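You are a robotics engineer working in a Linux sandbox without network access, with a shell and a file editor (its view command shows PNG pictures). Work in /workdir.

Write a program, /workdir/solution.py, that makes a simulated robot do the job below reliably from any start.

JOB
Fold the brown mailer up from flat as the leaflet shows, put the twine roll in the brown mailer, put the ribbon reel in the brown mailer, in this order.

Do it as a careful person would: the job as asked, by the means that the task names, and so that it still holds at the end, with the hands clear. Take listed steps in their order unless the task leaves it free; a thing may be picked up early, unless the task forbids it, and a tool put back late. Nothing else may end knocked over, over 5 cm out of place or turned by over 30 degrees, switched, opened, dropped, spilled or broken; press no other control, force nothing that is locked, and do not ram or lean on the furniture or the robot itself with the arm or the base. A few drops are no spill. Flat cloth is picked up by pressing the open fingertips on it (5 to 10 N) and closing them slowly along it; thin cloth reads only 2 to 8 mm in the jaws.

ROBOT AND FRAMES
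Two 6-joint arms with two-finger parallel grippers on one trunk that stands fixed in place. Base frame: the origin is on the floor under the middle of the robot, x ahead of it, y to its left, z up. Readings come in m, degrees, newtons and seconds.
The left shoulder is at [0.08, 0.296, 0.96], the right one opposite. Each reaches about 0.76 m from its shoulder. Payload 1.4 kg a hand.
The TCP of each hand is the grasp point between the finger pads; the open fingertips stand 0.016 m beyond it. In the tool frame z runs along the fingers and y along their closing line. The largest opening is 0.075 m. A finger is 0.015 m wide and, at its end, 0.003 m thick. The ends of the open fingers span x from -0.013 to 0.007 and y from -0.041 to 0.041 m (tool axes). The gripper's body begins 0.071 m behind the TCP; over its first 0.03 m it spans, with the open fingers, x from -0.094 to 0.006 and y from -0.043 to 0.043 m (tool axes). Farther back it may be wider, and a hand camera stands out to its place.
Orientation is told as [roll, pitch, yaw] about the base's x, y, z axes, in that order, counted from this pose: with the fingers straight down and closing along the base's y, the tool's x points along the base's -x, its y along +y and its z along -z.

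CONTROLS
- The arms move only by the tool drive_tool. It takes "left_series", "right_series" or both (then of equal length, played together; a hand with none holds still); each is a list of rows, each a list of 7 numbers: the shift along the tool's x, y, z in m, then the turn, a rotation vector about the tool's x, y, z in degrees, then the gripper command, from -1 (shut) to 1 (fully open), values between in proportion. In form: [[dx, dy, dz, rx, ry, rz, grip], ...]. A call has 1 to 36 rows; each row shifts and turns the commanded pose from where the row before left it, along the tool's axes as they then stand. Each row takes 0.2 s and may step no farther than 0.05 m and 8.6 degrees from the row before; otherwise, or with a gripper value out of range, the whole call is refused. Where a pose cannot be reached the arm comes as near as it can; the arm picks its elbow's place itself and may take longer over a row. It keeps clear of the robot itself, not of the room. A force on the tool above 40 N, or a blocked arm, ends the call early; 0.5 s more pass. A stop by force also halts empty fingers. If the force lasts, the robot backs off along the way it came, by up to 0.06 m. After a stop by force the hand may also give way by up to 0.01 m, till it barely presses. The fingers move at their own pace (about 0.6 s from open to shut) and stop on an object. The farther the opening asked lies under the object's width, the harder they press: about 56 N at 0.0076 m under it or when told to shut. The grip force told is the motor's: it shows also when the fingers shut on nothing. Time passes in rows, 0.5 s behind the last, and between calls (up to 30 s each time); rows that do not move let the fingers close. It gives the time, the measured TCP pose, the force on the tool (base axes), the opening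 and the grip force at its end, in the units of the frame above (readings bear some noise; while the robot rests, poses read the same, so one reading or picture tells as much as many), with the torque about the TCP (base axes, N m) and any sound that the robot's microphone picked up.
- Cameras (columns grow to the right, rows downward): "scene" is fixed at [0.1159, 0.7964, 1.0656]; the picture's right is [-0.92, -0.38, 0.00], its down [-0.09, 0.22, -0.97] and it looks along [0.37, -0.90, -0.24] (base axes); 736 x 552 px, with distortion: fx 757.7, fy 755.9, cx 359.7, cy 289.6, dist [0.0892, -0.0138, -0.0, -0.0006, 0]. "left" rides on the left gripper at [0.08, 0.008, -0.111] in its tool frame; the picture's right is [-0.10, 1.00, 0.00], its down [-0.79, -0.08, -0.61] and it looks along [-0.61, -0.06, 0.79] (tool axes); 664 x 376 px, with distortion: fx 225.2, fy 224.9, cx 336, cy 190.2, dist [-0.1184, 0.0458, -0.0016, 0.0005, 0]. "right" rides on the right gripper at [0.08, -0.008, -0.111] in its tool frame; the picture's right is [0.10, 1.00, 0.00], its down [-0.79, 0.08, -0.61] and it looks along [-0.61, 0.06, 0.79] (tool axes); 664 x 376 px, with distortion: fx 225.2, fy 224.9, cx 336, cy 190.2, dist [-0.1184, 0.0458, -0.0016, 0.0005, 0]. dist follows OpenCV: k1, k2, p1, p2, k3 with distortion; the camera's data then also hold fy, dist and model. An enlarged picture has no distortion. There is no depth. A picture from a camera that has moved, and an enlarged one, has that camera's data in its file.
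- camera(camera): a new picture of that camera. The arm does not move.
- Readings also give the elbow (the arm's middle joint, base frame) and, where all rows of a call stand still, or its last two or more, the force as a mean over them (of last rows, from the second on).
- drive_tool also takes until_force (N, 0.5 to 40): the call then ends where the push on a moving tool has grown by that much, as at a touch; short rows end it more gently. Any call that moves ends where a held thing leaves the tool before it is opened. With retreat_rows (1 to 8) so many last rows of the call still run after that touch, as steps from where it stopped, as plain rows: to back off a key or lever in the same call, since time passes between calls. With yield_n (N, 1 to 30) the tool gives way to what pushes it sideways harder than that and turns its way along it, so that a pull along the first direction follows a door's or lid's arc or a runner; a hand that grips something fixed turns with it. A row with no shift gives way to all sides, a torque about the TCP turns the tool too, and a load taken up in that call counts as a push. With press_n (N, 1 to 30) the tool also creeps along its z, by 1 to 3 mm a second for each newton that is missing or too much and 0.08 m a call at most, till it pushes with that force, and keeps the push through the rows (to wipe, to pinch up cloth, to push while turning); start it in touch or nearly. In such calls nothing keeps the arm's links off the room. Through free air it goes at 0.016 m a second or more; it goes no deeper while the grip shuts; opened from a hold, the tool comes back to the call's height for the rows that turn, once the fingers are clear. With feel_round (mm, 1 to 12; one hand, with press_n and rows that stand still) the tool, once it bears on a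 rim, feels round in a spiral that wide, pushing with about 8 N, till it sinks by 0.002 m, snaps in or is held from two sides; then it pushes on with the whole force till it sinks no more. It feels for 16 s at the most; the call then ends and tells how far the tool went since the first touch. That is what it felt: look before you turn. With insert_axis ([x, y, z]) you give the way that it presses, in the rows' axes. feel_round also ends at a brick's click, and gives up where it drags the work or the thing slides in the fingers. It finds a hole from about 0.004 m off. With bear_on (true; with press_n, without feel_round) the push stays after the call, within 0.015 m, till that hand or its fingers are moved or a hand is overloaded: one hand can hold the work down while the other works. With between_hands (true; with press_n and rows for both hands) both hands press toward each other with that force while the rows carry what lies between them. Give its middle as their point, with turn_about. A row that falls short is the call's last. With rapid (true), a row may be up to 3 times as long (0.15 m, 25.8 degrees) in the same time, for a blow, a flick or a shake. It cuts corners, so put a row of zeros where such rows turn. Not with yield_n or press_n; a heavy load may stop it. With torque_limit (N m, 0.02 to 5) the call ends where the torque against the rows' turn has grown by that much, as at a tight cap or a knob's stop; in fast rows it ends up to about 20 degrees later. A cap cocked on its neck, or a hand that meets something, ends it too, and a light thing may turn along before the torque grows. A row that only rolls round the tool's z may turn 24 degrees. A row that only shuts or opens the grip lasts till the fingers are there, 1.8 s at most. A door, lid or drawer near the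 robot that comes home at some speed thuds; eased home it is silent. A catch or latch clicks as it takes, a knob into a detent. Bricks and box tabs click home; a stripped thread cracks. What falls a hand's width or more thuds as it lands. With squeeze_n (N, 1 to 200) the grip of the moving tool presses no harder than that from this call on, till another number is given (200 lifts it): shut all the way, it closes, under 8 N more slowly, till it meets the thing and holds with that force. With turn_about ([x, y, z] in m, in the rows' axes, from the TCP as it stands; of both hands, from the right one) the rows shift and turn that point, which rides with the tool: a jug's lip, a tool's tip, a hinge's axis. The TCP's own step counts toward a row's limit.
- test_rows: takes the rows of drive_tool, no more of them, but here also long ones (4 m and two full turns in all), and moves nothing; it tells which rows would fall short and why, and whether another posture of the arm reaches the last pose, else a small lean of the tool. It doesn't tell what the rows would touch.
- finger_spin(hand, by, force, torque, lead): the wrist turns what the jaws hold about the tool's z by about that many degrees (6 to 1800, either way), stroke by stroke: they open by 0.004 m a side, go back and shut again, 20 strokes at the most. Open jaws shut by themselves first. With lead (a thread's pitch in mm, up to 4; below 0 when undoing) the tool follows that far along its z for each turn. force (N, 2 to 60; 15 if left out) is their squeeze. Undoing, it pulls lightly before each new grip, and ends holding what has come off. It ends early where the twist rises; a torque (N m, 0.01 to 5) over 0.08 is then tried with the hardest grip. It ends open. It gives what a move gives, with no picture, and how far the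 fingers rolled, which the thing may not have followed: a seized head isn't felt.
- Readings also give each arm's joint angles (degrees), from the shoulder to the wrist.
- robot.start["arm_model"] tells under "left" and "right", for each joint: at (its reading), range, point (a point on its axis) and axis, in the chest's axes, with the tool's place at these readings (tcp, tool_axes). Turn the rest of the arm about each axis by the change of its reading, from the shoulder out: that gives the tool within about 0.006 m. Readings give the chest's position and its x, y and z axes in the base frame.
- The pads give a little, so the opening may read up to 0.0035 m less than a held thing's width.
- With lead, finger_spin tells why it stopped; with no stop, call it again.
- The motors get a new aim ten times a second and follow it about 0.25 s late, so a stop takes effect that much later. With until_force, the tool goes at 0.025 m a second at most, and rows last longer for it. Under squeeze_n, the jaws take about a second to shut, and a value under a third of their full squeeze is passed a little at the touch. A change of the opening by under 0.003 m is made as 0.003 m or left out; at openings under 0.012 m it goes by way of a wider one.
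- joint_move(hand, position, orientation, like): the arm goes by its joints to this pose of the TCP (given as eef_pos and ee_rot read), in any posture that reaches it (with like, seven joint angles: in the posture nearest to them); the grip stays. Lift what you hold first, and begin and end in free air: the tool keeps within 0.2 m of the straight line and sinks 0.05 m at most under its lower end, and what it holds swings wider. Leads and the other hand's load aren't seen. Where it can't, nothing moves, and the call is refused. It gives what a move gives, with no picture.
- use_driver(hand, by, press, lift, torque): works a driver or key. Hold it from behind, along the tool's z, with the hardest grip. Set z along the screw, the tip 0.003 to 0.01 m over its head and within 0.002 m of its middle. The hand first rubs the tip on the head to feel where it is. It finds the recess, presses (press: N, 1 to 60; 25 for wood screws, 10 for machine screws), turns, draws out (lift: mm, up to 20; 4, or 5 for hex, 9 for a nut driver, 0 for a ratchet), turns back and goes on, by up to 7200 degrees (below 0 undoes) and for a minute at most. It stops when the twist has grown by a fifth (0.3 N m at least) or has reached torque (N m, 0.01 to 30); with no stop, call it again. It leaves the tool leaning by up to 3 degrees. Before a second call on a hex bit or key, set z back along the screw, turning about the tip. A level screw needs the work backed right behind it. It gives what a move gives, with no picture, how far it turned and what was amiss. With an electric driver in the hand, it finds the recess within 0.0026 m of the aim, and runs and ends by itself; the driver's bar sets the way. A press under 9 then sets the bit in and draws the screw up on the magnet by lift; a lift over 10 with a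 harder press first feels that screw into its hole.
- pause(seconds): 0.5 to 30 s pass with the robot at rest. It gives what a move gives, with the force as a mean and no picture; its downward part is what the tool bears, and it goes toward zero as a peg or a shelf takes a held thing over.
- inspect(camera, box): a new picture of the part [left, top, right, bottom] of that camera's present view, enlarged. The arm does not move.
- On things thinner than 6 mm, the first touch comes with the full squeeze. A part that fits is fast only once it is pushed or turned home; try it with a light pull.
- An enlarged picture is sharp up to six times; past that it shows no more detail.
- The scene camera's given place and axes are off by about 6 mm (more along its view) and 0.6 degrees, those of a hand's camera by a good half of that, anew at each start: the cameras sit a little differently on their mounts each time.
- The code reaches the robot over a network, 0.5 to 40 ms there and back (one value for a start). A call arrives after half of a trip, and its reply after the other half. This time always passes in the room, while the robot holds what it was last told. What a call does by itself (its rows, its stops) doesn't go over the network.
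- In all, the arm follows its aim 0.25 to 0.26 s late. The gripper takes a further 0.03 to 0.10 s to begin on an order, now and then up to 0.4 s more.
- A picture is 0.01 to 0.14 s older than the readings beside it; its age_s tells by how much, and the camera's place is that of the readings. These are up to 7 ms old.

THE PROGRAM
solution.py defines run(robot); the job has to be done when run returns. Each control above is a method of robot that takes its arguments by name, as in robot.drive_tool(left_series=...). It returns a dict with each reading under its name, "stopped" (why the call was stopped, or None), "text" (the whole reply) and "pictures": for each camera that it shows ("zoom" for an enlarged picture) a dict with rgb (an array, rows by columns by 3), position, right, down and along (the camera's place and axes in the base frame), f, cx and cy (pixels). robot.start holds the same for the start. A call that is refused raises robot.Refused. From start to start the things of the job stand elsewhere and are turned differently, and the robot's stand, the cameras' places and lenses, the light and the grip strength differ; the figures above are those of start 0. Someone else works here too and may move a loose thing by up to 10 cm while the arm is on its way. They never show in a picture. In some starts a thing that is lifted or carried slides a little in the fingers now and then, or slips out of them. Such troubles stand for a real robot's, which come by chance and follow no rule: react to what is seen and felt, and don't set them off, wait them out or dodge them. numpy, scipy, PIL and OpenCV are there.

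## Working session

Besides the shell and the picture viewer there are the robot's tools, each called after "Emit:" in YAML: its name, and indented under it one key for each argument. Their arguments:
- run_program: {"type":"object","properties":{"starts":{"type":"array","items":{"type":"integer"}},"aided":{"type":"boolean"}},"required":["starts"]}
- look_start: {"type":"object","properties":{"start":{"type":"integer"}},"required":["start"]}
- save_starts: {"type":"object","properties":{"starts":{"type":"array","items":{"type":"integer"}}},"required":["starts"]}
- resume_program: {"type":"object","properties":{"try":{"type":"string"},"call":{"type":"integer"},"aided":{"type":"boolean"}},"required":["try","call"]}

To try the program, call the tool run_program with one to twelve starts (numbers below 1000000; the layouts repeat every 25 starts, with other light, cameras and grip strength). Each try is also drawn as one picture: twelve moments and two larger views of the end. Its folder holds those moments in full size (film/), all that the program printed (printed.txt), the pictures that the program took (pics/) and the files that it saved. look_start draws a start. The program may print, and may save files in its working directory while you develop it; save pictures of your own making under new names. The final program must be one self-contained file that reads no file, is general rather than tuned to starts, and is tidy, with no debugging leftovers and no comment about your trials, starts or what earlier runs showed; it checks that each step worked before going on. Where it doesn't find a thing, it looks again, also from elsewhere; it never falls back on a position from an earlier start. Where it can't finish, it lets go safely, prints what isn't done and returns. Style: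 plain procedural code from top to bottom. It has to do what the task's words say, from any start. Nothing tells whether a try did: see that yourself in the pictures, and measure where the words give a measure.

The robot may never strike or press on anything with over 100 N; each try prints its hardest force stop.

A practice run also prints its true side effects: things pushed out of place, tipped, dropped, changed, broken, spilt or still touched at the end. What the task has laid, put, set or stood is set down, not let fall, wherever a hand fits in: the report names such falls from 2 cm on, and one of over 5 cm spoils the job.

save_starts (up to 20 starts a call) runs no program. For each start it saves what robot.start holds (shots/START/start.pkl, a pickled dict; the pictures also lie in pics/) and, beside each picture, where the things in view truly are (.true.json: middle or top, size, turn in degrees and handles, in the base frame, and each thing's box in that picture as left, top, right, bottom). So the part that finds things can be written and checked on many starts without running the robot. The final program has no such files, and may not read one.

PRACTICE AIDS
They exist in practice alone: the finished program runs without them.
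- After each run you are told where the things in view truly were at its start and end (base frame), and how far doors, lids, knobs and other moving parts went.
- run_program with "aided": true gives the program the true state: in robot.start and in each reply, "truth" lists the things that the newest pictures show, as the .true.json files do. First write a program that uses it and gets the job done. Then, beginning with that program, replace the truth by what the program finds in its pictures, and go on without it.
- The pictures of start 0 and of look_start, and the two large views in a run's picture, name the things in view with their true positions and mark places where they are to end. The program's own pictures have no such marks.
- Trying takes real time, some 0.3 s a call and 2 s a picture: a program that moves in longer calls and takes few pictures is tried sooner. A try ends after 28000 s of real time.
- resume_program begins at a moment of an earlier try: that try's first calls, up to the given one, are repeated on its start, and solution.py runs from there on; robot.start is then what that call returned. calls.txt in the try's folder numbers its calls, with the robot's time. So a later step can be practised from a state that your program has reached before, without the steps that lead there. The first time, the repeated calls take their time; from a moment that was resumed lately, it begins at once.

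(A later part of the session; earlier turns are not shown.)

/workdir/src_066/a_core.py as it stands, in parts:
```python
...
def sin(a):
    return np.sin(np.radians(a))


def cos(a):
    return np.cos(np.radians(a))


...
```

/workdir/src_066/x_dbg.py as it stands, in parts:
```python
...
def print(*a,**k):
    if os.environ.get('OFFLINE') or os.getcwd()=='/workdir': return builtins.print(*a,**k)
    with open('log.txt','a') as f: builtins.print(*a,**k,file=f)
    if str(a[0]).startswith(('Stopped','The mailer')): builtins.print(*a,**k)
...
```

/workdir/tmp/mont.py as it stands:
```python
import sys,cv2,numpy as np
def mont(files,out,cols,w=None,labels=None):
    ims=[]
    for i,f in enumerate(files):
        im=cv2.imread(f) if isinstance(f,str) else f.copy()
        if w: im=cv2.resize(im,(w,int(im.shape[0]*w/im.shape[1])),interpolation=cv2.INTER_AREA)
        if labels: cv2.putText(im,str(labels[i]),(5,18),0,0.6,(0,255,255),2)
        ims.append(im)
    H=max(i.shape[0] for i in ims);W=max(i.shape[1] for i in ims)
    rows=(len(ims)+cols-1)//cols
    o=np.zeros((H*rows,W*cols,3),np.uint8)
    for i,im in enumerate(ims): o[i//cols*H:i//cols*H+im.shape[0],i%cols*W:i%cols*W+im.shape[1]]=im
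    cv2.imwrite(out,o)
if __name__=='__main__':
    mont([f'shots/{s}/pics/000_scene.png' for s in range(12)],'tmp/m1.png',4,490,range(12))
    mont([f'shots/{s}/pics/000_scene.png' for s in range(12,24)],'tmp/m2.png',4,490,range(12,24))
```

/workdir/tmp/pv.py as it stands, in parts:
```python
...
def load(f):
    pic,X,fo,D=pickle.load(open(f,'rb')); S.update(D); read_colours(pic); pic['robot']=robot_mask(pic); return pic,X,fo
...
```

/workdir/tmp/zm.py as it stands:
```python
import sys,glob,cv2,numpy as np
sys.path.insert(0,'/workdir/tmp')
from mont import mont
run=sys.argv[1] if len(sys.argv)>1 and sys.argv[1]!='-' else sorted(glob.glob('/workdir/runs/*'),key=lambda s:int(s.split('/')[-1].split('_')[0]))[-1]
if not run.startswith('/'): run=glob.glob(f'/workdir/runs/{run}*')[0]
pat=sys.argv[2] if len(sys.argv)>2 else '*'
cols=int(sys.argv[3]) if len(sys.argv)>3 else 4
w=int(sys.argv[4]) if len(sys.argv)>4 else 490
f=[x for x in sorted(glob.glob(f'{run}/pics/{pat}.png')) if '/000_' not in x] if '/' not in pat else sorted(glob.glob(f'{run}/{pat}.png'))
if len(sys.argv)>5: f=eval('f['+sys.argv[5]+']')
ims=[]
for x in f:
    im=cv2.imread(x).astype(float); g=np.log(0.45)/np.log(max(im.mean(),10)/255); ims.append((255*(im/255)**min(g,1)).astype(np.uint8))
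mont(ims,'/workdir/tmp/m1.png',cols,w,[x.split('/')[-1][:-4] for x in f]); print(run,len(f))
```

```bash
cd /workdir; cat src/d_side.py src/x_dbg.py; cat mk.sh
```

```text
# ---------------------------------------------------------------- the ears

def look_at_side(h, *guesses):
    hover(h, h + ' outer', (-15 * SIDE[h], -75, 95), stance(0, 0, 25, h == 'left'), *guesses)


def fold_ear(h, ear):
    """Push the front or back ear well round with a fingertip from the side, so that it rests square to its wall."""
    F, s = frame('floor'), SIDE[h]
    end, goal, R = (1, 157, stance(0, 50 * s, 40)) if ear == 'back' else (-1, 149, stance(0, 48 * s, 12))

    def point(a, force=0.):
        push = force * (0.3 + a / 110) * A(-end * cos(a), s * sin(a), 0)
        return aim(h, F, (end * (54 - 36 * sin(a)), -s * (85 + 36 * cos(a)), 24), R, push=push)

    approach(h, aim(h, F, (end * 88 + 5, -s * 171, 64), R, opening=0), 0.81)
    go(h, aim(h, F, (end * 88 + 5, -s * 121, 24), R), step=0.015)
    go(h, *[point(a, 1) for a in (0, 30, 60, 90, 110, 128)], step=0.008)
    rep('  ear 128', h, F)  # DEV
    order = goal - 8
    for _ in range(3):
        go(h, point(order, 1), step=0.006, still=1)
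        x, y, _ = tip_place(h, F)
        short = goal - np.degrees(np.arctan2(54 - end * x, -s * y - 85))
        rep(f'  ear {order:.0f} short {short:.0f}', h, F)  # DEV
        if short < 2:
            break
        order += min(short, 10)
    wait(10)
    if ear == 'back':
        go(h, aim(h, F, tip_place(h, F) - 75 * R[:, 2], R), step=0.008)
    else:
        go(h, *[point(a) for a in (130, 105, 80, 55)], step=0.008)
    go(h, aim(h, F, (-30, -s * 165, 70), R))
    S['folds'][f'{h} {ear} ear'] = 92
    rep(f'{h} {ear} ear', h, F)  # DEV


def fold_ears(h):
    hold(OTHER[h], frame('floor'), (-4, 34 * SIDE[h]), stance(0, -17 * SIDE[h], 33))
    look_at_side(h)
    ears = ['back', 'front']
    for _ in range(3):
        for ear in ears:
            fold_ear(h, ear)
        look_at_side(h)
        ears = [ear for ear in ears if sticks_out(h, ear)]
        if not ears:
            return
    raise Stuck(f'the {h} {ears[0]} ear does not stay in')


def straighten_front(h):
    """Push the front wall, which the ears have drawn outward, upright again: the ears of a leaning wall stand so
    high that the side wall cannot close over them."""
    look_at_side(h)
    F, s = frame('floor'), SIDE[h]
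    R = stance(0, 55 * s, 8)
    approach(h, aim(h, F, (-90, -s * 150, 55), R, opening=0), 0.81)
    go(h, aim(h, F, (-90, -s * 72, 34), R), step=0.02)
    for force in (1.5, 2.5, 4):
        go(h, aim(h, F, (-56, -s * 72, 34), R, push=(force, 0, 0)), step=0.008, still=1)
        fine(f'  upright {force}', h, F)  # DEV
        if tip_place(h, F)[0] > -57:
            break
    go(h, aim(h, F, (-82, -s * 72, 34), R), step=0.004)
    go(h, aim(h, F, (-90, -s * 150, 70), R))
    fine('straight', h, F)  # DEV


def ear_grip(h, wall, off, opening, force=0.):
    """The waypoint of jaws astride a back ear, or drawn off it, when the back wall stands at this angle."""
    R = stance(0, 0, wall - 46)
    place = A(51.5 + 24 * cos(wall) - 28.5 * sin(wall), -85 * SIDE[h], 1.5 + 24 * sin(wall) + 28.5 * cos(wall))
    return aim(h, frame('floor'), place - off * R[:, 2], R, (1, 0, 16), opening, (0, 0, -force))


def pin_ear(h, start, wall):
    """Swing the back wall by the ear that the hand holds, and pin the mailer through the ear's lower edge."""
    S['pins'].pop(h, None)
    go(h, ear_grip(h, start, 0, 0), step=0.012)
    go(h, *[ear_grip(h, a, 0, 0, 2) for a in np.linspace(start, wall, 5)[1:]], step=0.005, turn=3, still=1)
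    rep('  swung', h, frame('floor'), (1, 0, 16))  # DEV
    pin(h, ear_grip(h, wall, 0, 0, 17), ear_grip(h, wall, 0, 0), ear_grip(h, wall, 0, 34), ear_grip(h, wall, 70, 34))
    rep(f'clamp w{width(h):.1f}', h, frame('floor'), (1, 0, 16))  # DEV
    S['folds']['back'], S['ear held at'] = 86, wall


def clamp_ear(h):
    """Pinch a back ear and hold the back wall almost upright by it."""
    for _ in range(3):
        look_at_side(h)
        approach(h, ear_grip(h, 66, 70, 44))
        go(h, ear_grip(h, 66, 0, 44), step=0.012, still=1)
        rep('  around', h, frame('floor'), (1, 0, 16))  # DEV
        go(h, ear_grip(h, 66, 0, 10), step=0.003)
        go(h, ear_grip(h, 66, 0, 0), squeeze_n=200, still=3)
        rep(f'  on ear w{width(h):.1f}', h, frame('floor'), (1, 0, 16))  # DEV
        if 1 < width(h) < 5:
            return pin_ear(h, 66, 88)
        go(h, ear_grip(h, 66, 0, 44), ear_grip(h, 66, 70, 44))
    raise Stuck(f'the {h} back ear is not caught')


def trim_back(h):
    """Set the back wall right. Leaning in, it pinches the inner wall; leaning out, it lifts its ear against it."""
    if 'ear held at' in S and abs(S['seen']['back'] - 87) > 1.5:
        pin_ear(h, S['ear held at'], S['ear held at'] - 4 * np.sign(S['seen']['back'] - 87))


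# ---------------------------------------------------------------- the side walls

LEAN = 33


def side_point(h, y, z, tilt, opening, *push):
    """The waypoint that brings the tip of the outer finger to a place beside a side wall."""
    flip = h == 'left'
    return aim(h, frame(h + ' outer'), (-7 * SIDE[h], y, z), stance(0, tilt, LEAN, flip),
               (1, (2 * flip - 1) * opening / 2, 16), opening, (0, *push) if push else None)


def outer_tip(h):
    """Where the tip of the outer finger is, across the side wall's crease and above the table."""
    return tip_place(h, frame(h + ' outer'), (1, -SIDE[h] * width(h) / 2, 16))[1:]


def side_way(h, *points):
    for args in points:
        go(h, side_point(h, *args), step=0.006, turn=4)
        rep(f'  {args[:2]} w{width(h):.0f} {outer_tip(h).round()}')  # DEV


def roll_top(h):
    """Slide the jaws over the inner wall and the wall's narrow top, and bend the crease behind that."""
    F, flip, along = frame(h + ' outer'), h == 'left', -10 * SIDE[h]
    approach(h, side_point(h, -130, 50, 52, 36), 0.82)
    go(h, side_point(h, -127, 14, 52, 36), still=1)
    go(h, side_point(h, -122, 6, 52, 36), step=0.004, still=1)
    z = 6 + np.clip(6 - outer_tip(h)[1], -3, 3) * 0.7
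    side_way(h, (-101, z, 52, 36), (-96, 24, 52, 36, 0, 0.7), (-76, 32, 50, 30, 0.6, 0.6))

    def point(outer, tilt, opening, depth, force):
        crease = A(along, -53.1 * cos(outer), 1.5 + 53.1 * sin(outer))
        place = crease - depth * A(0, -sin(tilt), cos(tilt)) - 1.5 * A(0, cos(tilt), sin(tilt))
        tip = 1, -SIDE[h] * max(opening, 3) / 2, 16
        return aim(h, F, place, stance(0, tilt, LEAN, flip), tip, opening, force * A(0, sin(outer), cos(outer)))

    def depth_now():
        p = tip_place(h, F, (1, -SIDE[h] * (width(h) / 2 - 1.5), 16))
        return 53.1 - np.hypot(p[1], p[2] - 1.5)

    depth = 4
    for opening in (24, 14, 14):
        go(h, point(32, 50, opening, depth, 1), step=0.006, still=1)
        rep(f'  deep w{width(h):.1f} d{depth_now():.1f} x{depth:.1f}')  # DEV
        depth += np.clip(0.8 * (2 - depth_now()), -4, 4) * (opening < 20)
    go(h, point(32, 50, 0, depth, 0), squeeze_n=18, still=2)
    rep(f'  clamped w{width(h):.1f} d{depth_now():.1f}', h, F, (1, 0, 16))  # DEV
    for outer, tilt, force in ((22, 48, 2), (10, 45, 5), (6, 32, 6), (5, 18, 7), (4, 4, 7), (3, -8, 7), (3, -16, 7)):
        go(h, point(outer, tilt, 0, 2, -force), step=0.008, turn=4)
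        rep(f'  roll {outer} {tilt} w{width(h):.1f}', h, F, (1, 0, 16))  # DEV
    wait(4)
    go(h, point(5, -8, 0, 0, -1), point(25, -8, 0, 0, 1), point(42, -8, 0, 0, 1.5), step=0.008, still=3)
    rep(f'  lifted w{width(h):.1f}', h, F, (1, 0, 16))  # DEV
    go(h, point(28, 0, 0, 0, 0), step=0.008)
    go(h, aim(h, F, (along, -47, 38), stance(0, 0, LEAN, flip), (1, 0, 16), 34), step=0.008, still=1)
    go(h, aim(h, F, (2 * along, -47, 100), stance(0, 0, LEAN, flip), (1, 0, 16), 34), step=0.02)
    S['folds'].update(side_state(h, 14, 52, 15))
    rep('top', h, F)  # DEV


def wall_grip(h, z, opening, force=0.):
    """The waypoint of jaws that stand astride a side wall. Higher up they stand farther from the lid."""
    along = -SIDE[h] * (7 + 0.4 * max(z - 25, 0))
    return aim(h, frame(h + ' outer'), (along, 3.5, z), stance(0, 0, LEAN, h == 'left'), (1, 0, 16), opening,
               (0, 0, -force))


def shut_wall(h):
    """Squeeze a doubled wall shut, no harder than it takes: a hard squeeze sets the tab beyond the slot.
    The tab drags on the floor, so the jaws let up now and then."""
    for squeezes in [(7, 12, 25, 45)] + 5 * [(12, 25, 45)]:
        for squeeze in squeezes:
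            go(h, wall_grip(h, 24, 0, 1), step=0.005, still=4, squeeze_n=squeeze)
            fine(f'  shut {squeeze} w{width(h):.1f}', h, frame(h + ' outer'), (1, 0, 16))  # DEV
            if width(h) < (10.4 if squeeze < 45 else 11.5):
                return
        set_grip(h, width(h) + 6, still=2)
        fine(f'  let up w{width(h):.1f}')  # DEV


def stroke_down(h):
    """Take a shut wall lightly and let the jaws slide down it, which draws its tab into the slot."""
    clicks = S['clicks']
    for squeeze in (3, 3, 4, 5):
        if width(h) > 10.4 or S['last'][h + '_grip_force'] > 9:
            set_grip(h, 14, still=2)
            set_grip(h, 0, squeeze_n=squeeze, still=5)
            fine(f'  eased w{width(h):.1f} g{S["last"][h + "_grip_force"]:.0f}')  # DEV
    for force in (9, 15):
        if S['clicks'] == clicks:
            go(h, wall_grip(h, 12, 0, force), step=0.01, still=2, squeeze_n=4)
            fine(f'  down {force} w{width(h):.1f} g{S["last"][h + "_grip_force"]:.0f}', h, frame(h + ' outer'), (1, 0, 16))  # DEV
    go(h, wall_grip(h, 12, 0), step=0.012, still=1)


def raise_side(h):
    """Lift the outer wall with one finger and turn the inner wall in with the other."""
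    z = np.clip(S['seen'][h + ' outer'] / 3, 5, 12)
    go(h, side_point(h, -85, 62, 50, 75), side_point(h, -70, 22, 50, 75), still=1)
    side_way(h, (-62, z, 50, 75), (-50, z, 50, 75), (-44, 17, 50, 75, 0.5, 0.5), (-36, 28, 53, 75, 1.2, 1),
             (-22, 37, 58, 75, 2.3, 1))
    extra = np.zeros(2)
    for z, tilt, opening, inward, down in ((39, 58, 75, 2.2, 0), (38, 56, 52, 2, 0), (37, 38, 44, 1.4, 0.5),
                                           (36, 19, 35, 0.9, 1.3), (34, 0, 27, 0.6, 2), (25, 0, 26, 0.6, 3.5)):
        side_way(h, (-2, z, tilt, opening, inward + extra[0], extra[1] - down))
        extra += np.clip(0.12 * (A(-2, z) - outer_tip(h)), -0.6, 0.6)


def latch(h):
    """With the jaws astride a doubled wall, draw its tab home, and let go."""
    clicks = S['clicks']
    for attempt in range(4):
        if attempt:
            go(h, wall_grip(h, 12, 16), still=2)
            go(h, wall_grip(h, 26, 16), step=0.005, still=1)
            fine('  again', h, frame(h + ' outer'), (1, 0, 16))  # DEV
        shut_wall(h)
        if S['clicks'] == clicks:
            stroke_down(h)
        if S['clicks'] > clicks:
            break
    go(h, wall_grip(h, 16, 32), still=2)
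    go(h, wall_grip(h, 25, 32), wall_grip(h, 90, 32), step=0.015)
    rep(f'closed {S["clicks"] - clicks}')  # DEV


def seat(h):
    """Lay the closed fingers across the top of a side wall and press its tab down into the slot."""
    F, R = frame(h + ' outer'), stance(0, 55, 28, h == 'left')

    def point(z, force=0.):
        return aim(h, F, (-8 * SIDE[h], 19, z), R, (1, 0, 16), 0, (0, 0, -force))

    go(h, point(90), point(66), still=1)
    go(h, point(54, 2), step=0.005)
    rep('  on top', h, F, (1, 0, 16))  # DEV
    for force in (8, 16):
        go(h, point(53, force), step=0.01, still=2)
        fine(f'  seat {force}', h, F, (1, 0, 16))  # DEV
    go(h, point(54), step=0.012)
    go(h, point(90))


def side_state(h, outer, top, inner):
    return {h + ' outer': outer, h + ' top': top, h + ' inner': inner}


def stands(h):
    """Look whether a side wall that was shut has stayed up."""
    S['folds'].update(side_state(h, 90, 85, 95))
    look_at_side(h, side_state(h, 53, 45, 65), side_state(h, 14, 52, 20))
    if S['seen'][h + ' outer'] < 75:
        adopt(h + ' outer', h + ' top', h + ' inner')
    return S['seen'][h + ' outer'] >= 75


def close_side(h, up):
    """Shut a side wall, which may be up already, until its tab clicks. Tells whether it did."""
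    clicks = S['clicks']
    for attempt in range(4):
        if attempt:
            trim_back(OTHER[h])
            up = stands(h)
        if up:
            go(h, wall_grip(h, 90, 36))
            go(h, wall_grip(h, 26, 36), step=0.015, still=1)
        else:
            raise_side(h)
        latch(h)
        up = stands(h)
        if up:
            seat(h)
            rep('seated')  # DEV
            if S['clicks'] > clicks:
                return True
    if not up:
        raise Stuck(f'the tab of the {h} wall is not in its slot')
    return False


def fold_side(h):
    look_at_side(h)
    roll_top(h)
    look_at_side(h)
    return close_side(h, False)


def clamp_wall(h):
    """Pinch a finished side wall, which keeps its ears in place, and pin the mailer through it."""
    go(h, wall_grip(h, 90, 34))
    go(h, wall_grip(h, 25, 34), wall_grip(h, 14, 34), step=0.015, still=1)
    go(h, wall_grip(h, 14, 0), squeeze_n=40, still=3)
    pin(h, wall_grip(h, 12, 0, 18), wall_grip(h, 14, 0), wall_grip(h, 14, 32), wall_grip(h, 90, 32))
    rep(f'clamp wall w{width(h):.1f}', h, frame(h + ' outer'))  # DEV


def fold_ends():
    """Both ends: the ears in, the outer walls up, the inner walls rolled over them."""
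    fold_ears('right')
    retire('right')
    unpin('left')
    fold_ears('left')
    mark('ears')  # DEV
    clamp_ear('left')
    unpin('right')
    mark('clamped')  # DEV
    straighten_front('right')
    latched = {'right': fold_side('right')}
    clamp_wall('right')
    unpin('left')
    del S['ear held at']
    mark('right')  # DEV
    latched['left'] = fold_side('left')
    if not latched['right']:
        clamp_wall('left')
        unpin('right')
        latched['right'] = close_side('right', stands('right'))
    let_go()
    for h in HANDS:
        if not latched[h]:
            print(f'The {h} wall stands, but its tab was not heard to click.')
    fine('ends')  # DEV
    mark('left')  # DEV

import pickle, os, time
np.set_printoptions(precision=2,suppress=True,linewidth=170)
def bright(pic,k=1):
    im=pic['rgb'].astype(float); g=np.log(0.45)/np.log(max(im.mean(),10)/255); im=(255*(im/255)**min(g,1)).astype(np.uint8)
    return cv2.resize(im[:,:,::-1],None,fx=k,fy=k)
def draw(pic,X=None,ang={},k=1,edges=True):
    im=bright(pic,k)
    if 'robot' in pic:
        cs,_=cv2.findContours(cv2.resize(pic['robot'],None,fx=k,fy=k).astype(np.uint8),cv2.RETR_LIST,cv2.CHAIN_APPROX_NONE); cv2.drawContours(im,cs,-1,(0,200,0),1)
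    if X is None: return im
    T=panels(X,ang)
    for n,p in BLANK.items():
        R,t=T[n]
        for l in p['loops']:
            l=(l[:,None]+(np.roll(l,-1,0)-l)[:,None]*np.arange(6)[None,:,None]/6).reshape(-1,3)
            P=l@R.T+t; ok=in_view(pic,P,-30); q=np.round(((project(pic,P)+.5)*k-.5)*8).astype(np.int32)
            for i in range(len(q)):
                if ok[i] and ok[i-1]: cv2.line(im,tuple(map(int,q[i])),tuple(map(int,q[i-1])),(255,255,0),1,cv2.LINE_AA,3)
    if edges:
        for e in find_edges(pic,T,3)[1]: cv2.circle(im,(int((e[0]+.5)*k),int((e[1]+.5)*k)),1,(0,0,255),-1)
    return im
def mont(ims,cols=3,w=640,labels=None,path='/workdir/tmp/m1.png'):
    ims=[cv2.resize(i,(w,int(i.shape[0]*w/i.shape[1])),interpolation=cv2.INTER_AREA) for i in ims]; h=max(i.shape[0] for i in ims)
    out=np.zeros((h*((len(ims)+cols-1)//cols),w*cols,3),np.uint8)
    for k,i in enumerate(ims):
        if labels: cv2.putText(i,str(labels[k]),(4,16),0,.55,(0,255,255),2)
        out[k//cols*h:k//cols*h+i.shape[0],k%cols*w:k%cols*w+w]=i
    cv2.imwrite(path,out)
class Fake:
    def __init__(s,start): s.start=start
def shot(s):
    import json,glob
    st=pickle.load(open(f'/workdir/shots/{s}/start.pkl','rb')); setup(Fake(st)); T={}
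    for f in glob.glob(f'/workdir/shots/{s}/pics/*.true.json'):
        for t in json.load(open(f))['things']: T[t['name']]=t
    return st,T
SH={'front':'F','back':'B','lid':'lid','tuck':'tuck'}
TN={'front':'front wall','back':'back wall','lid':'lid','tuck':'tuck flap'}
for _h in HANDS:
    for _a,_b,_c in (('front ear','front ear','fe'),('back ear','back ear','be'),('wing','lid wing','w'),('outer','outer wall','o'),('top','wall top','t'),('inner','inner wall','i')):
        TN[_h+' '+_a]=_h+' '+_b; SH[_h+' '+_a]=_h[0]+_c
def truth():
    T={t['name']:t for t in (S['last'].get('truth') or [])}
    if S.get('truth'): T={t['name']:t for t in S['truth']}; S['last']['truth']=S['truth']; S['truth']=None
    return T
def tfolds():
    T=truth(); return {k:T['brown mailer '+n]['now'] for k,n in TN.items() if 'brown mailer '+n in T}
def tX():
    m=truth().get('brown mailer')
    if not m: return None
    R,t=flat_pose(*m['centre'][:2],m['yaw'])
    if 'gauge' not in S: Q=S['X'][0]@R.T; S['gauge']=(Q,S['X'][1]-Q@t)
    Q,d=S['gauge']; return Q@R,Q@t+d
def rep(tag,h=None,F=None,tip=(-4,0,16)):
    f=tfolds(); P=S.setdefault('shown',{}); s=' '.join(f'{SH[k]}{v:.0f}' for k,v in f.items() if abs(v-P.get(k,0))>1.4); P.update({k:v for k,v in f.items() if abs(v-P.get(k,0))>1.4}); e=ms=''
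    if h: F=F or S['X']; e=f" {h[0]}:{np.round(tip_place(h,F,tip)).astype(int).tolist()} f{np.round(F[0].T@S['last'][h+'_ft_force']).astype(int).tolist()}".replace(', ',',')
    X=tX()
    if X:
        m=truth()['brown mailer']; d=np.round(S['X'][0].T@(X[1]-S['X'][1])*1000+[0,0,(m['centre'][2]-.7415)*1000]).astype(int); dy=wrap(yaw_of(X)-yaw_of(S['X']))
        if np.abs(d).max()>1 or abs(dy)>1.2 or m['tilt']: ms=f"M{d.tolist()} y{dy:.0f} t{m['tilt']}".replace(', ',',')
    if ms==S.get('ms'): ms=''
    else: S['ms']=ms
    snd=[l[:80] for l in S['last']['text'].split('\n') if 'sound' in l or 'heard' in l]
    print(tag,'|',s,'|',ms,e,*snd)
def keep(pic):
    S['n']=S.get('n',0)+1
    pickle.dump((dict({k:v for k,v in pic.items() if k not in ('red','yellow','light','warm','card','robot')}),tX(),tfolds(),{k:S[k] for k in ('arm','offset','mount','cast','X','folds')}),open(f"v{S['n']:03d}.pkl",'wb'))
def cheat(cam):
    pic=look(cam); S['folds'].update(tfolds()); X=tX()
    F=fit([pic],X,S['folds'],{k:2 for k,v in S['folds'].items() if v>3},(4,4,1,.3,.3,2),(6,4,3,3))
    S['X']=flat_pose(*F['X'][1][:2],yaw_of(F['X'])); keep(pic)
    print('  seen',cam,S['X'][1][:2]*1000,round(yaw_of(S['X']),1),'vs truth',(F['X'][1]-X[1])*1000,round(wrap(yaw_of(F['X'])-yaw_of(X)),1),F['hits'],round(F['share'],2))
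class Count:
    def __init__(s,r,n=0): s.r=r; s.n=n; s.start=r.start; s.Refused=r.Refused
    def __getattr__(s,k):
        def f(**kw):
            out=getattr(s.r,k)(**kw); s.n+=1; return out
        return f
def mark(name):
    print('== MARK',name,'call',S['robot'].n,'t',S['last']['time_s'])
    pickle.dump(({k:v for k,v in S.items() if k not in ('robot','truth','picture')},S['robot'].n),open(f'{name}.pkl','wb'))
def restore(robot,run,name):
    import glob
    D,n=pickle.load(open(glob.glob(f'/workdir/runs/{run}*/{name}.pkl')[0],'rb')); S.update(D); S['robot']=Count(robot,n)

def titem(name):
    t=truth().get(name)
    if not t or 'gauge' not in S: return ''
    Q,d=S['gauge']; return f"true{np.round((Q@A(*t['centre'])+d-[0,0,TABLE])*1000).astype(int).tolist()} tilt{t.get('tilt')}"
def told(pic,F):
    keep(pic); X=tX(); f=tfolds()
    e=f"d{np.round(F['X'][0].T@(F['X'][1]-X[1])*1000).astype(int).tolist()} y{wrap(yaw_of(F['X'])-yaw_of(X)):.1f}".replace(', ',',') if X else ''
    print(f"  SEE{S['n']}",pic['camera'],np.round(F['X'][1][:2]*1000).astype(int).tolist(),round(yaw_of(F['X'])),e,F['hits'],round(F['share'],2),' '.join(f"{SH[k]}{F['folds'][k]:.0f}"+(f"/{f[k]:.0f}" if k in f and abs(f[k]-F['folds'][k])>2.5 else '') for k in F['doubt']))
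import builtins,sys
def print(*a,**k):
    if os.environ.get('OFFLINE') or os.getcwd()=='/workdir': return builtins.print(*a,**k)
    with open('log.txt','a') as f: builtins.print(*a,**k,file=f)
    if str(a[0]).startswith(('Stopped','The mailer')): builtins.print(*a,**k)
def fine(tag,h=None,F=None,tip=(-4,0,16)):
    f=tfolds(); P=S.setdefault('fine',{}); S.setdefault('shown',{}).update(f)
    ch={k:v for k,v in f.items() if abs(v-P.get(k,0))>0.55 and k not in ('lid','tuck') and not k.endswith('wing')}; P.update(ch)
    rep(tag+' '+' '.join(f'{SH[k]}{v:.1f}' for k,v in ch.items()),h,F,tip)
#!/bin/bash
cat /workdir/src/[a-x]_*.py $1 > /workdir/solution.py
```

```bash
cd /workdir; grep -n -E "aside|sight|found|low|edges|gripped|Stopped" runs/066_start121/log.txt | head -50; python3 tmp/zm.py 066_start121 '1[2-5]*_right' 3 640; ls runs/066_start121/pics | tail -40
```

```text
2:found twine roll [0.87 1.   0.95 0.64] [445.09 260.48] true[450, 258, 19] tilt0
3:found ribbon reel [0.21 0.32 1.   0.33] [ 341.77 -354.56] true[343, -353, 10] tilt0
4:edges [ 0.26  0.7  -0.41  0.34] [ 0.52 -0.15  0.74] 113 [ 0.41 -0.02  0.74] [ 0.44 -0.02  0.74]
6:aside ribbon reel [ 0.34 -0.35] [ 0.67 -0.36] [0.055, 0.132, 0.118]
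7:sight ribbon reel 1.0 [ 341.83 -355.56] true[343, -353, 10] tilt0
8:  low 1.0 [ 341.39 -354.4 ] true[343, -353, 10] tilt0
9:gripped ribbon reel w52.6 true[343, -353, 10] tilt0 |  |   r:[0,1,11] f[0,0,1]
10:sight ribbon reel 0.38 [ 674.17 -363.13] true[667, -359, 10] tilt0
12:found ribbon reel [0.29 0.7  0.3  0.7  0.41 0.69 0.38 0.54] [ 650.71 -333.57] true[667, -359, 10] tilt0
13:sight ribbon reel 0.38 [ 673.11 -359.09] true[667, -359, 10] tilt0
14:found ribbon reel [0.31 0.69 0.31 0.71 0.43 0.69 0.4  0.6 ] [ 652.96 -329.29] true[667, -359, 10] tilt0
15:sight ribbon reel 0.38 [ 672.75 -360.35] true[667, -359, 10] tilt0
16:found ribbon reel [0.32 0.7  0.33 0.71 0.43 0.71 0.36 0.59] [ 654.16 -329.45] true[667, -359, 10] tilt0
17:sight ribbon reel 0.38 [ 672.67 -360.72] true[667, -359, 10] tilt0
18:found ribbon reel [0.32 0.7  0.33 0.71 0.44 0.72 0.42 0.53] [ 661.91 -347.19] true[667, -359, 10] tilt0
19:sight ribbon reel 0.38 [ 674.03 -359.7 ] true[667, -359, 10] tilt0
20:found ribbon reel [0.3  0.69 0.31 0.7  0.4  0.72 0.4  0.53] [ 662.   -347.15] true[667, -359, 10] tilt0
21:sight ribbon reel 0.42 [ 673.37 -360.27] true[667, -359, 10] tilt0
22:found ribbon reel [0.32 0.71 0.32 0.69 0.39 0.71 0.39 0.61] [ 661.95 -347.38] true[667, -359, 10] tilt0
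23:sight ribbon reel 0.38 [ 673.62 -360.83] true[667, -359, 10] tilt0
24:found ribbon reel [0.32 0.7  0.31 0.69 0.46 0.71 0.38 0.58] [ 662.22 -347.62] true[667, -359, 10] tilt0
25:sight ribbon reel 0.37 [ 672.97 -360.28] true[667, -359, 10] tilt0
26:found ribbon reel [0.32 0.7  0.36 0.7  0.39 0.71 0.38 0.59] [ 661.46 -347.5 ] true[667, -359, 10] tilt0
27:Stopped, because the ribbon reel could not be set aside. Not done: fold the mailer, put the twine roll in the mailer, put the ribbon reel in the mailer.
/workdir/runs/066_start121 6
427_right.json
427_right.png
432_left.json
432_left.png
438_right.json
438_right.png
444_right.json
444_right.png
449_left.json
449_left.png
454_right.json
454_right.png
459_left.json
459_left.png
465_right.json
465_right.png
470_left.json
470_left.png
475_right.json
475_right.png
480_left.json
480_left.png
486_right.json
486_right.png
492_right.json
492_right.png
497_left.json
497_left.png
502_right.json
502_right.png
507_left.json
507_left.png
513_right.json
513_right.png
518_left.json
518_left.png
523_right.json
523_right.png
528_left.json
528_left.png
```

View /workdir/tmp/m1.png

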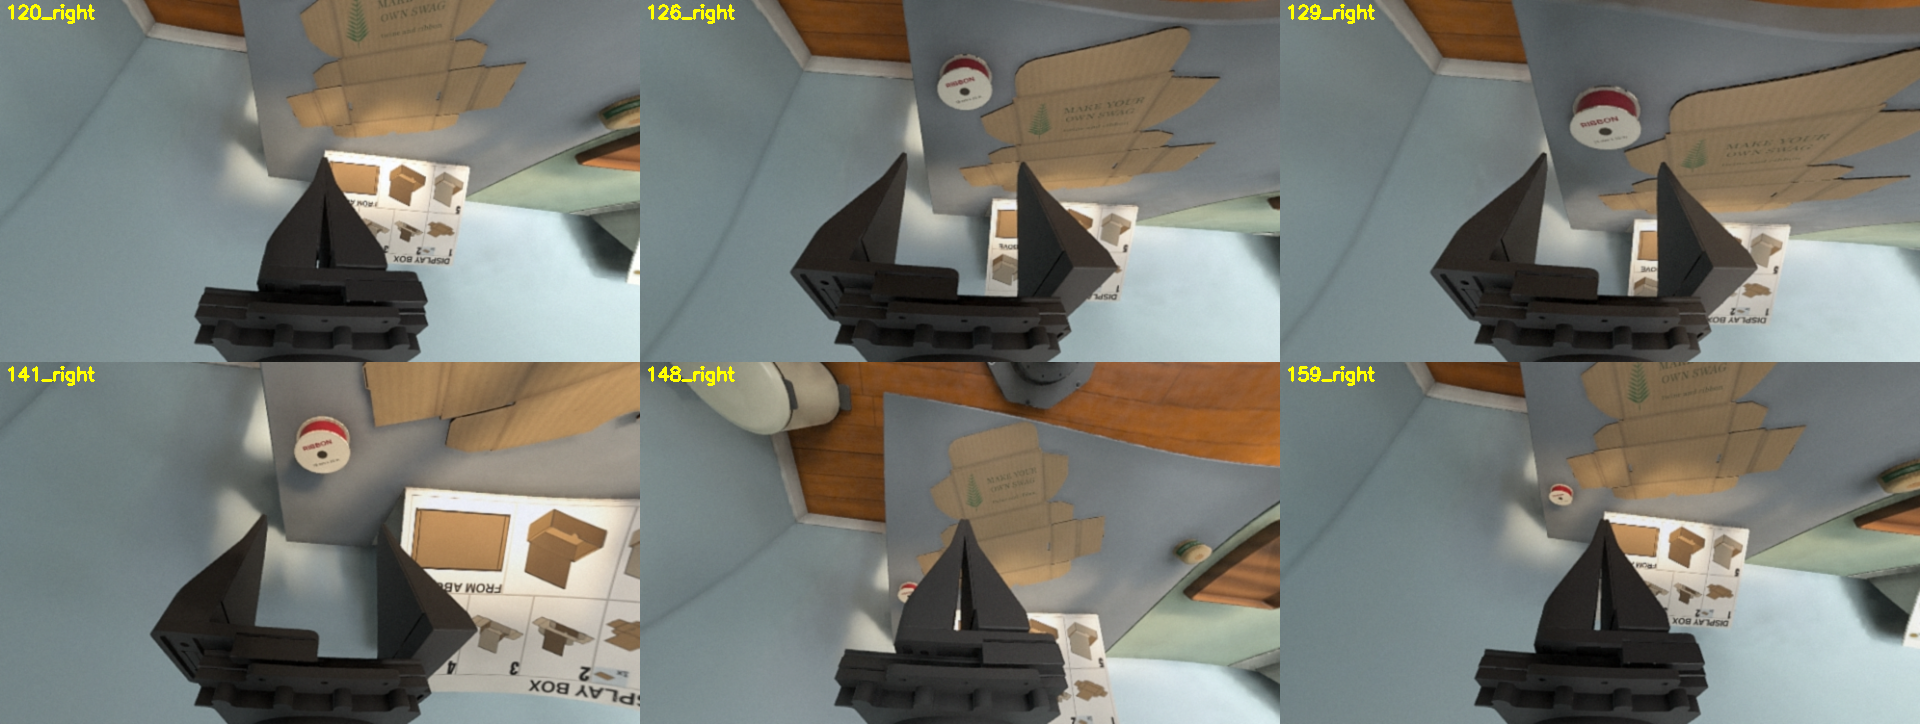

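```bash
cd /workdir; cat > tmp/q1.py <<'E'
exec(open('tmp/L.py').read())
import pickle
D,n=pickle.load(open('runs/066_start121/ready.pkl','rb'))
print(D['cast'])
im=cv2.imread('runs/066_start121/pics/141_right.png')[:,:,::-1].astype(np.float32)
L=np.log(cv2.GaussianBlur(im,(0,0),.8)+3); c=D['cast']['right']
red=L[...,0]-L[...,1]-c[0]; yel=L[...,1]-L[...,2]-c[1]
cx,cy=334,90
for a in range(0,360,30):
    x,y=int(cx+36*cos(a)),int(cy+36*sin(a)); x2,y2=int(cx+13*cos(a)),int(cy+2+13*sin(a))
    print(a,'out',red[y,x].round(3),yel[y,x].round(3),im[y,x].mean().round(),' top',red[y2,x2].round(3),yel[y2,x2].round(3),im[y2,x2].mean().round())
E
python3 tmp/q1.py; cat tmp/L.py; ls tmp/*.py | wc -l; ls -t tmp/*.py | head -30
```

```text
{'scene': (np.float32(0.048461527), np.float32(0.0730004)), 'left': (np.float32(0.02616939), np.float32(0.06557199)), 'right': (np.float32(0.011989921), np.float32(0.019432038))}
0 out 0.043 0.051 114.0  top 0.078 0.154 179.0
30 out 0.03 0.054 125.0  top 0.078 0.147 182.0
60 out 0.025 0.044 122.0  top 0.079 0.156 164.0
90 out -0.019 0.021 103.0  top 0.087 0.167 137.0
120 out -0.069 -0.053 78.0  top 0.08 0.15 179.0
150 out -0.057 -0.03 75.0  top 0.078 0.157 175.0
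180 out 0.02 0.046 95.0  top 0.1 0.14 179.0
210 out 0.029 0.04 94.0  top 0.195 0.135 151.0
240 out 0.048 0.054 95.0  top 0.078 0.148 177.0
270 out 0.068 0.075 101.0  top 0.079 0.15 178.0
300 out 0.07 0.055 102.0  top 0.145 0.131 180.0
330 out 0.059 0.058 106.0  top 0.097 0.142 182.0
import glob as _g
for _f in sorted(_g.glob('/workdir/src/[a-x]_*.py')): exec(compile(open(_f).read(),_f,'exec'))
77
tmp/q1.py
tmp/rs2.py
tmp/rs.py
tmp/p1.py
tmp/e5.py
tmp/e4.py
tmp/e3.py
tmp/st.py
tmp/x65.py
tmp/x64.py
tmp/x63.py
tmp/pv.py
tmp/fake.py
tmp/e62.py
tmp/ear1.py
tmp/e61.py
tmp/e_o1.py
tmp/e_r58.py
tmp/e58.py
tmp/e_blk.py
tmp/t77.py
tmp/t76.py
tmp/t75.py
tmp/t74.py
tmp/t73.py
tmp/t72.py
tmp/e57.py
tmp/t71.py
tmp/t70.py
tmp/t63.py
```

```bash
cd /workdir; grep -l "spot(" tmp/*.py | xargs ls -lt | head; ls runs | awk -F_ '{print $1}' | sort | uniq -c | tail -30 | tr '\n' ' '
```

```text
-rw-r--r-- 1 agent agent 13548 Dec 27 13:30 tmp/e57.py
-rw-r--r-- 1 agent agent   676 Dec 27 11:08 tmp/v8.py
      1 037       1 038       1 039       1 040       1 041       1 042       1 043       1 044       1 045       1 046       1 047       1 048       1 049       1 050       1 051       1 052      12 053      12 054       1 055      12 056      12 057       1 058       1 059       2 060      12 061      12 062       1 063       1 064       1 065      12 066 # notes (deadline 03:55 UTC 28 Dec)
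```

```bash
cd /workdir; cat tmp/v8.py; cat runs/066_start121/calls.txt | sed -n 95,130p | cut -c1-150; cat runs/066_start121/pics/141_right.json | head -c 1500; ls runs/066_start121 | head -30
```

```text
exec(open('tmp/L.py').read())
import glob,json,sys,time
def load(f):
    pic,X,folds,D=pickle.load(open(f,'rb')); S.update(D); read_colours(pic); pic['robot']=robot_mask(pic); return prepare(pic)
for s in (0,2,4,11,12,16,17,18,21,23,24):
    items,(Q,d)=pickle.load(open(f'runs/053_start{s}/items.pkl','rb'))
    P={k:load(f'runs/053_start{s}/v{k:03d}.pkl') for k in (2,3,4,5)}
    S['at']={name:(Q@items[name]+d)[:2] for name in items}
    survey([P[k] for k in (2,3,4,5)]); print(s,'edges',np.round(S['edges'],3), [[round(spot(p,n)[0],2) for p in P.values()] for n in THINGS])
R=stance(0,0,25); p=A(.285,-.317,.83); q=inverse('right',p,R); print(q,forward('right',q[0])[2])
95 111.0 s drive_tool
96 111.7 s drive_tool
97 112.7 s pause
98 112.7 s camera
99 114.5 s drive_tool
100 115.2 s drive_tool
101 116.2 s pause
102 116.3 s camera
103 117.6 s drive_tool
104 121.2 s drive_tool
105 121.9 s drive_tool
106 122.9 s pause
107 122.9 s camera
108 124.1 s drive_tool
109 125.1 s pause
110 125.2 s camera
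111 126.7 s drive_tool
112 130.2 s drive_tool
113 134.3 s drive_tool
114 135.8 s drive_tool
115 137.4 s drive_tool
116 138.7 s drive_tool
117 139.6 s drive_tool
118 140.7 s pause
119 141.7 s pause
120 141.7 s camera
121 144.4 s drive_tool
122 145.6 s drive_tool
123 146.3 s drive_tool
124 147.4 s pause
125 148.4 s pause
126 148.4 s camera
127 149.5 s drive_tool
128 150.5 s drive_tool
129 151.2 s drive_tool
130 152.2 s pause
{"position": [0.5063, -0.3496, 0.9246], "right": [-0.0286, 0.9995, -0.0118], "down": [0.3875, 0.022, 0.9216], "along": [0.9214, 0.0218, -0.388], "f": 225.2, "cx": 336.0, "cy": 190.2, "fy": 224.9, "dist": [-0.1184, 0.0458, -0.0016, 0.0005, 0], "model": "radial", "age_s": 0.029}calls.txt
film
film.png
log.txt
pics
printed.txt
ready.pkl
solution.py
```

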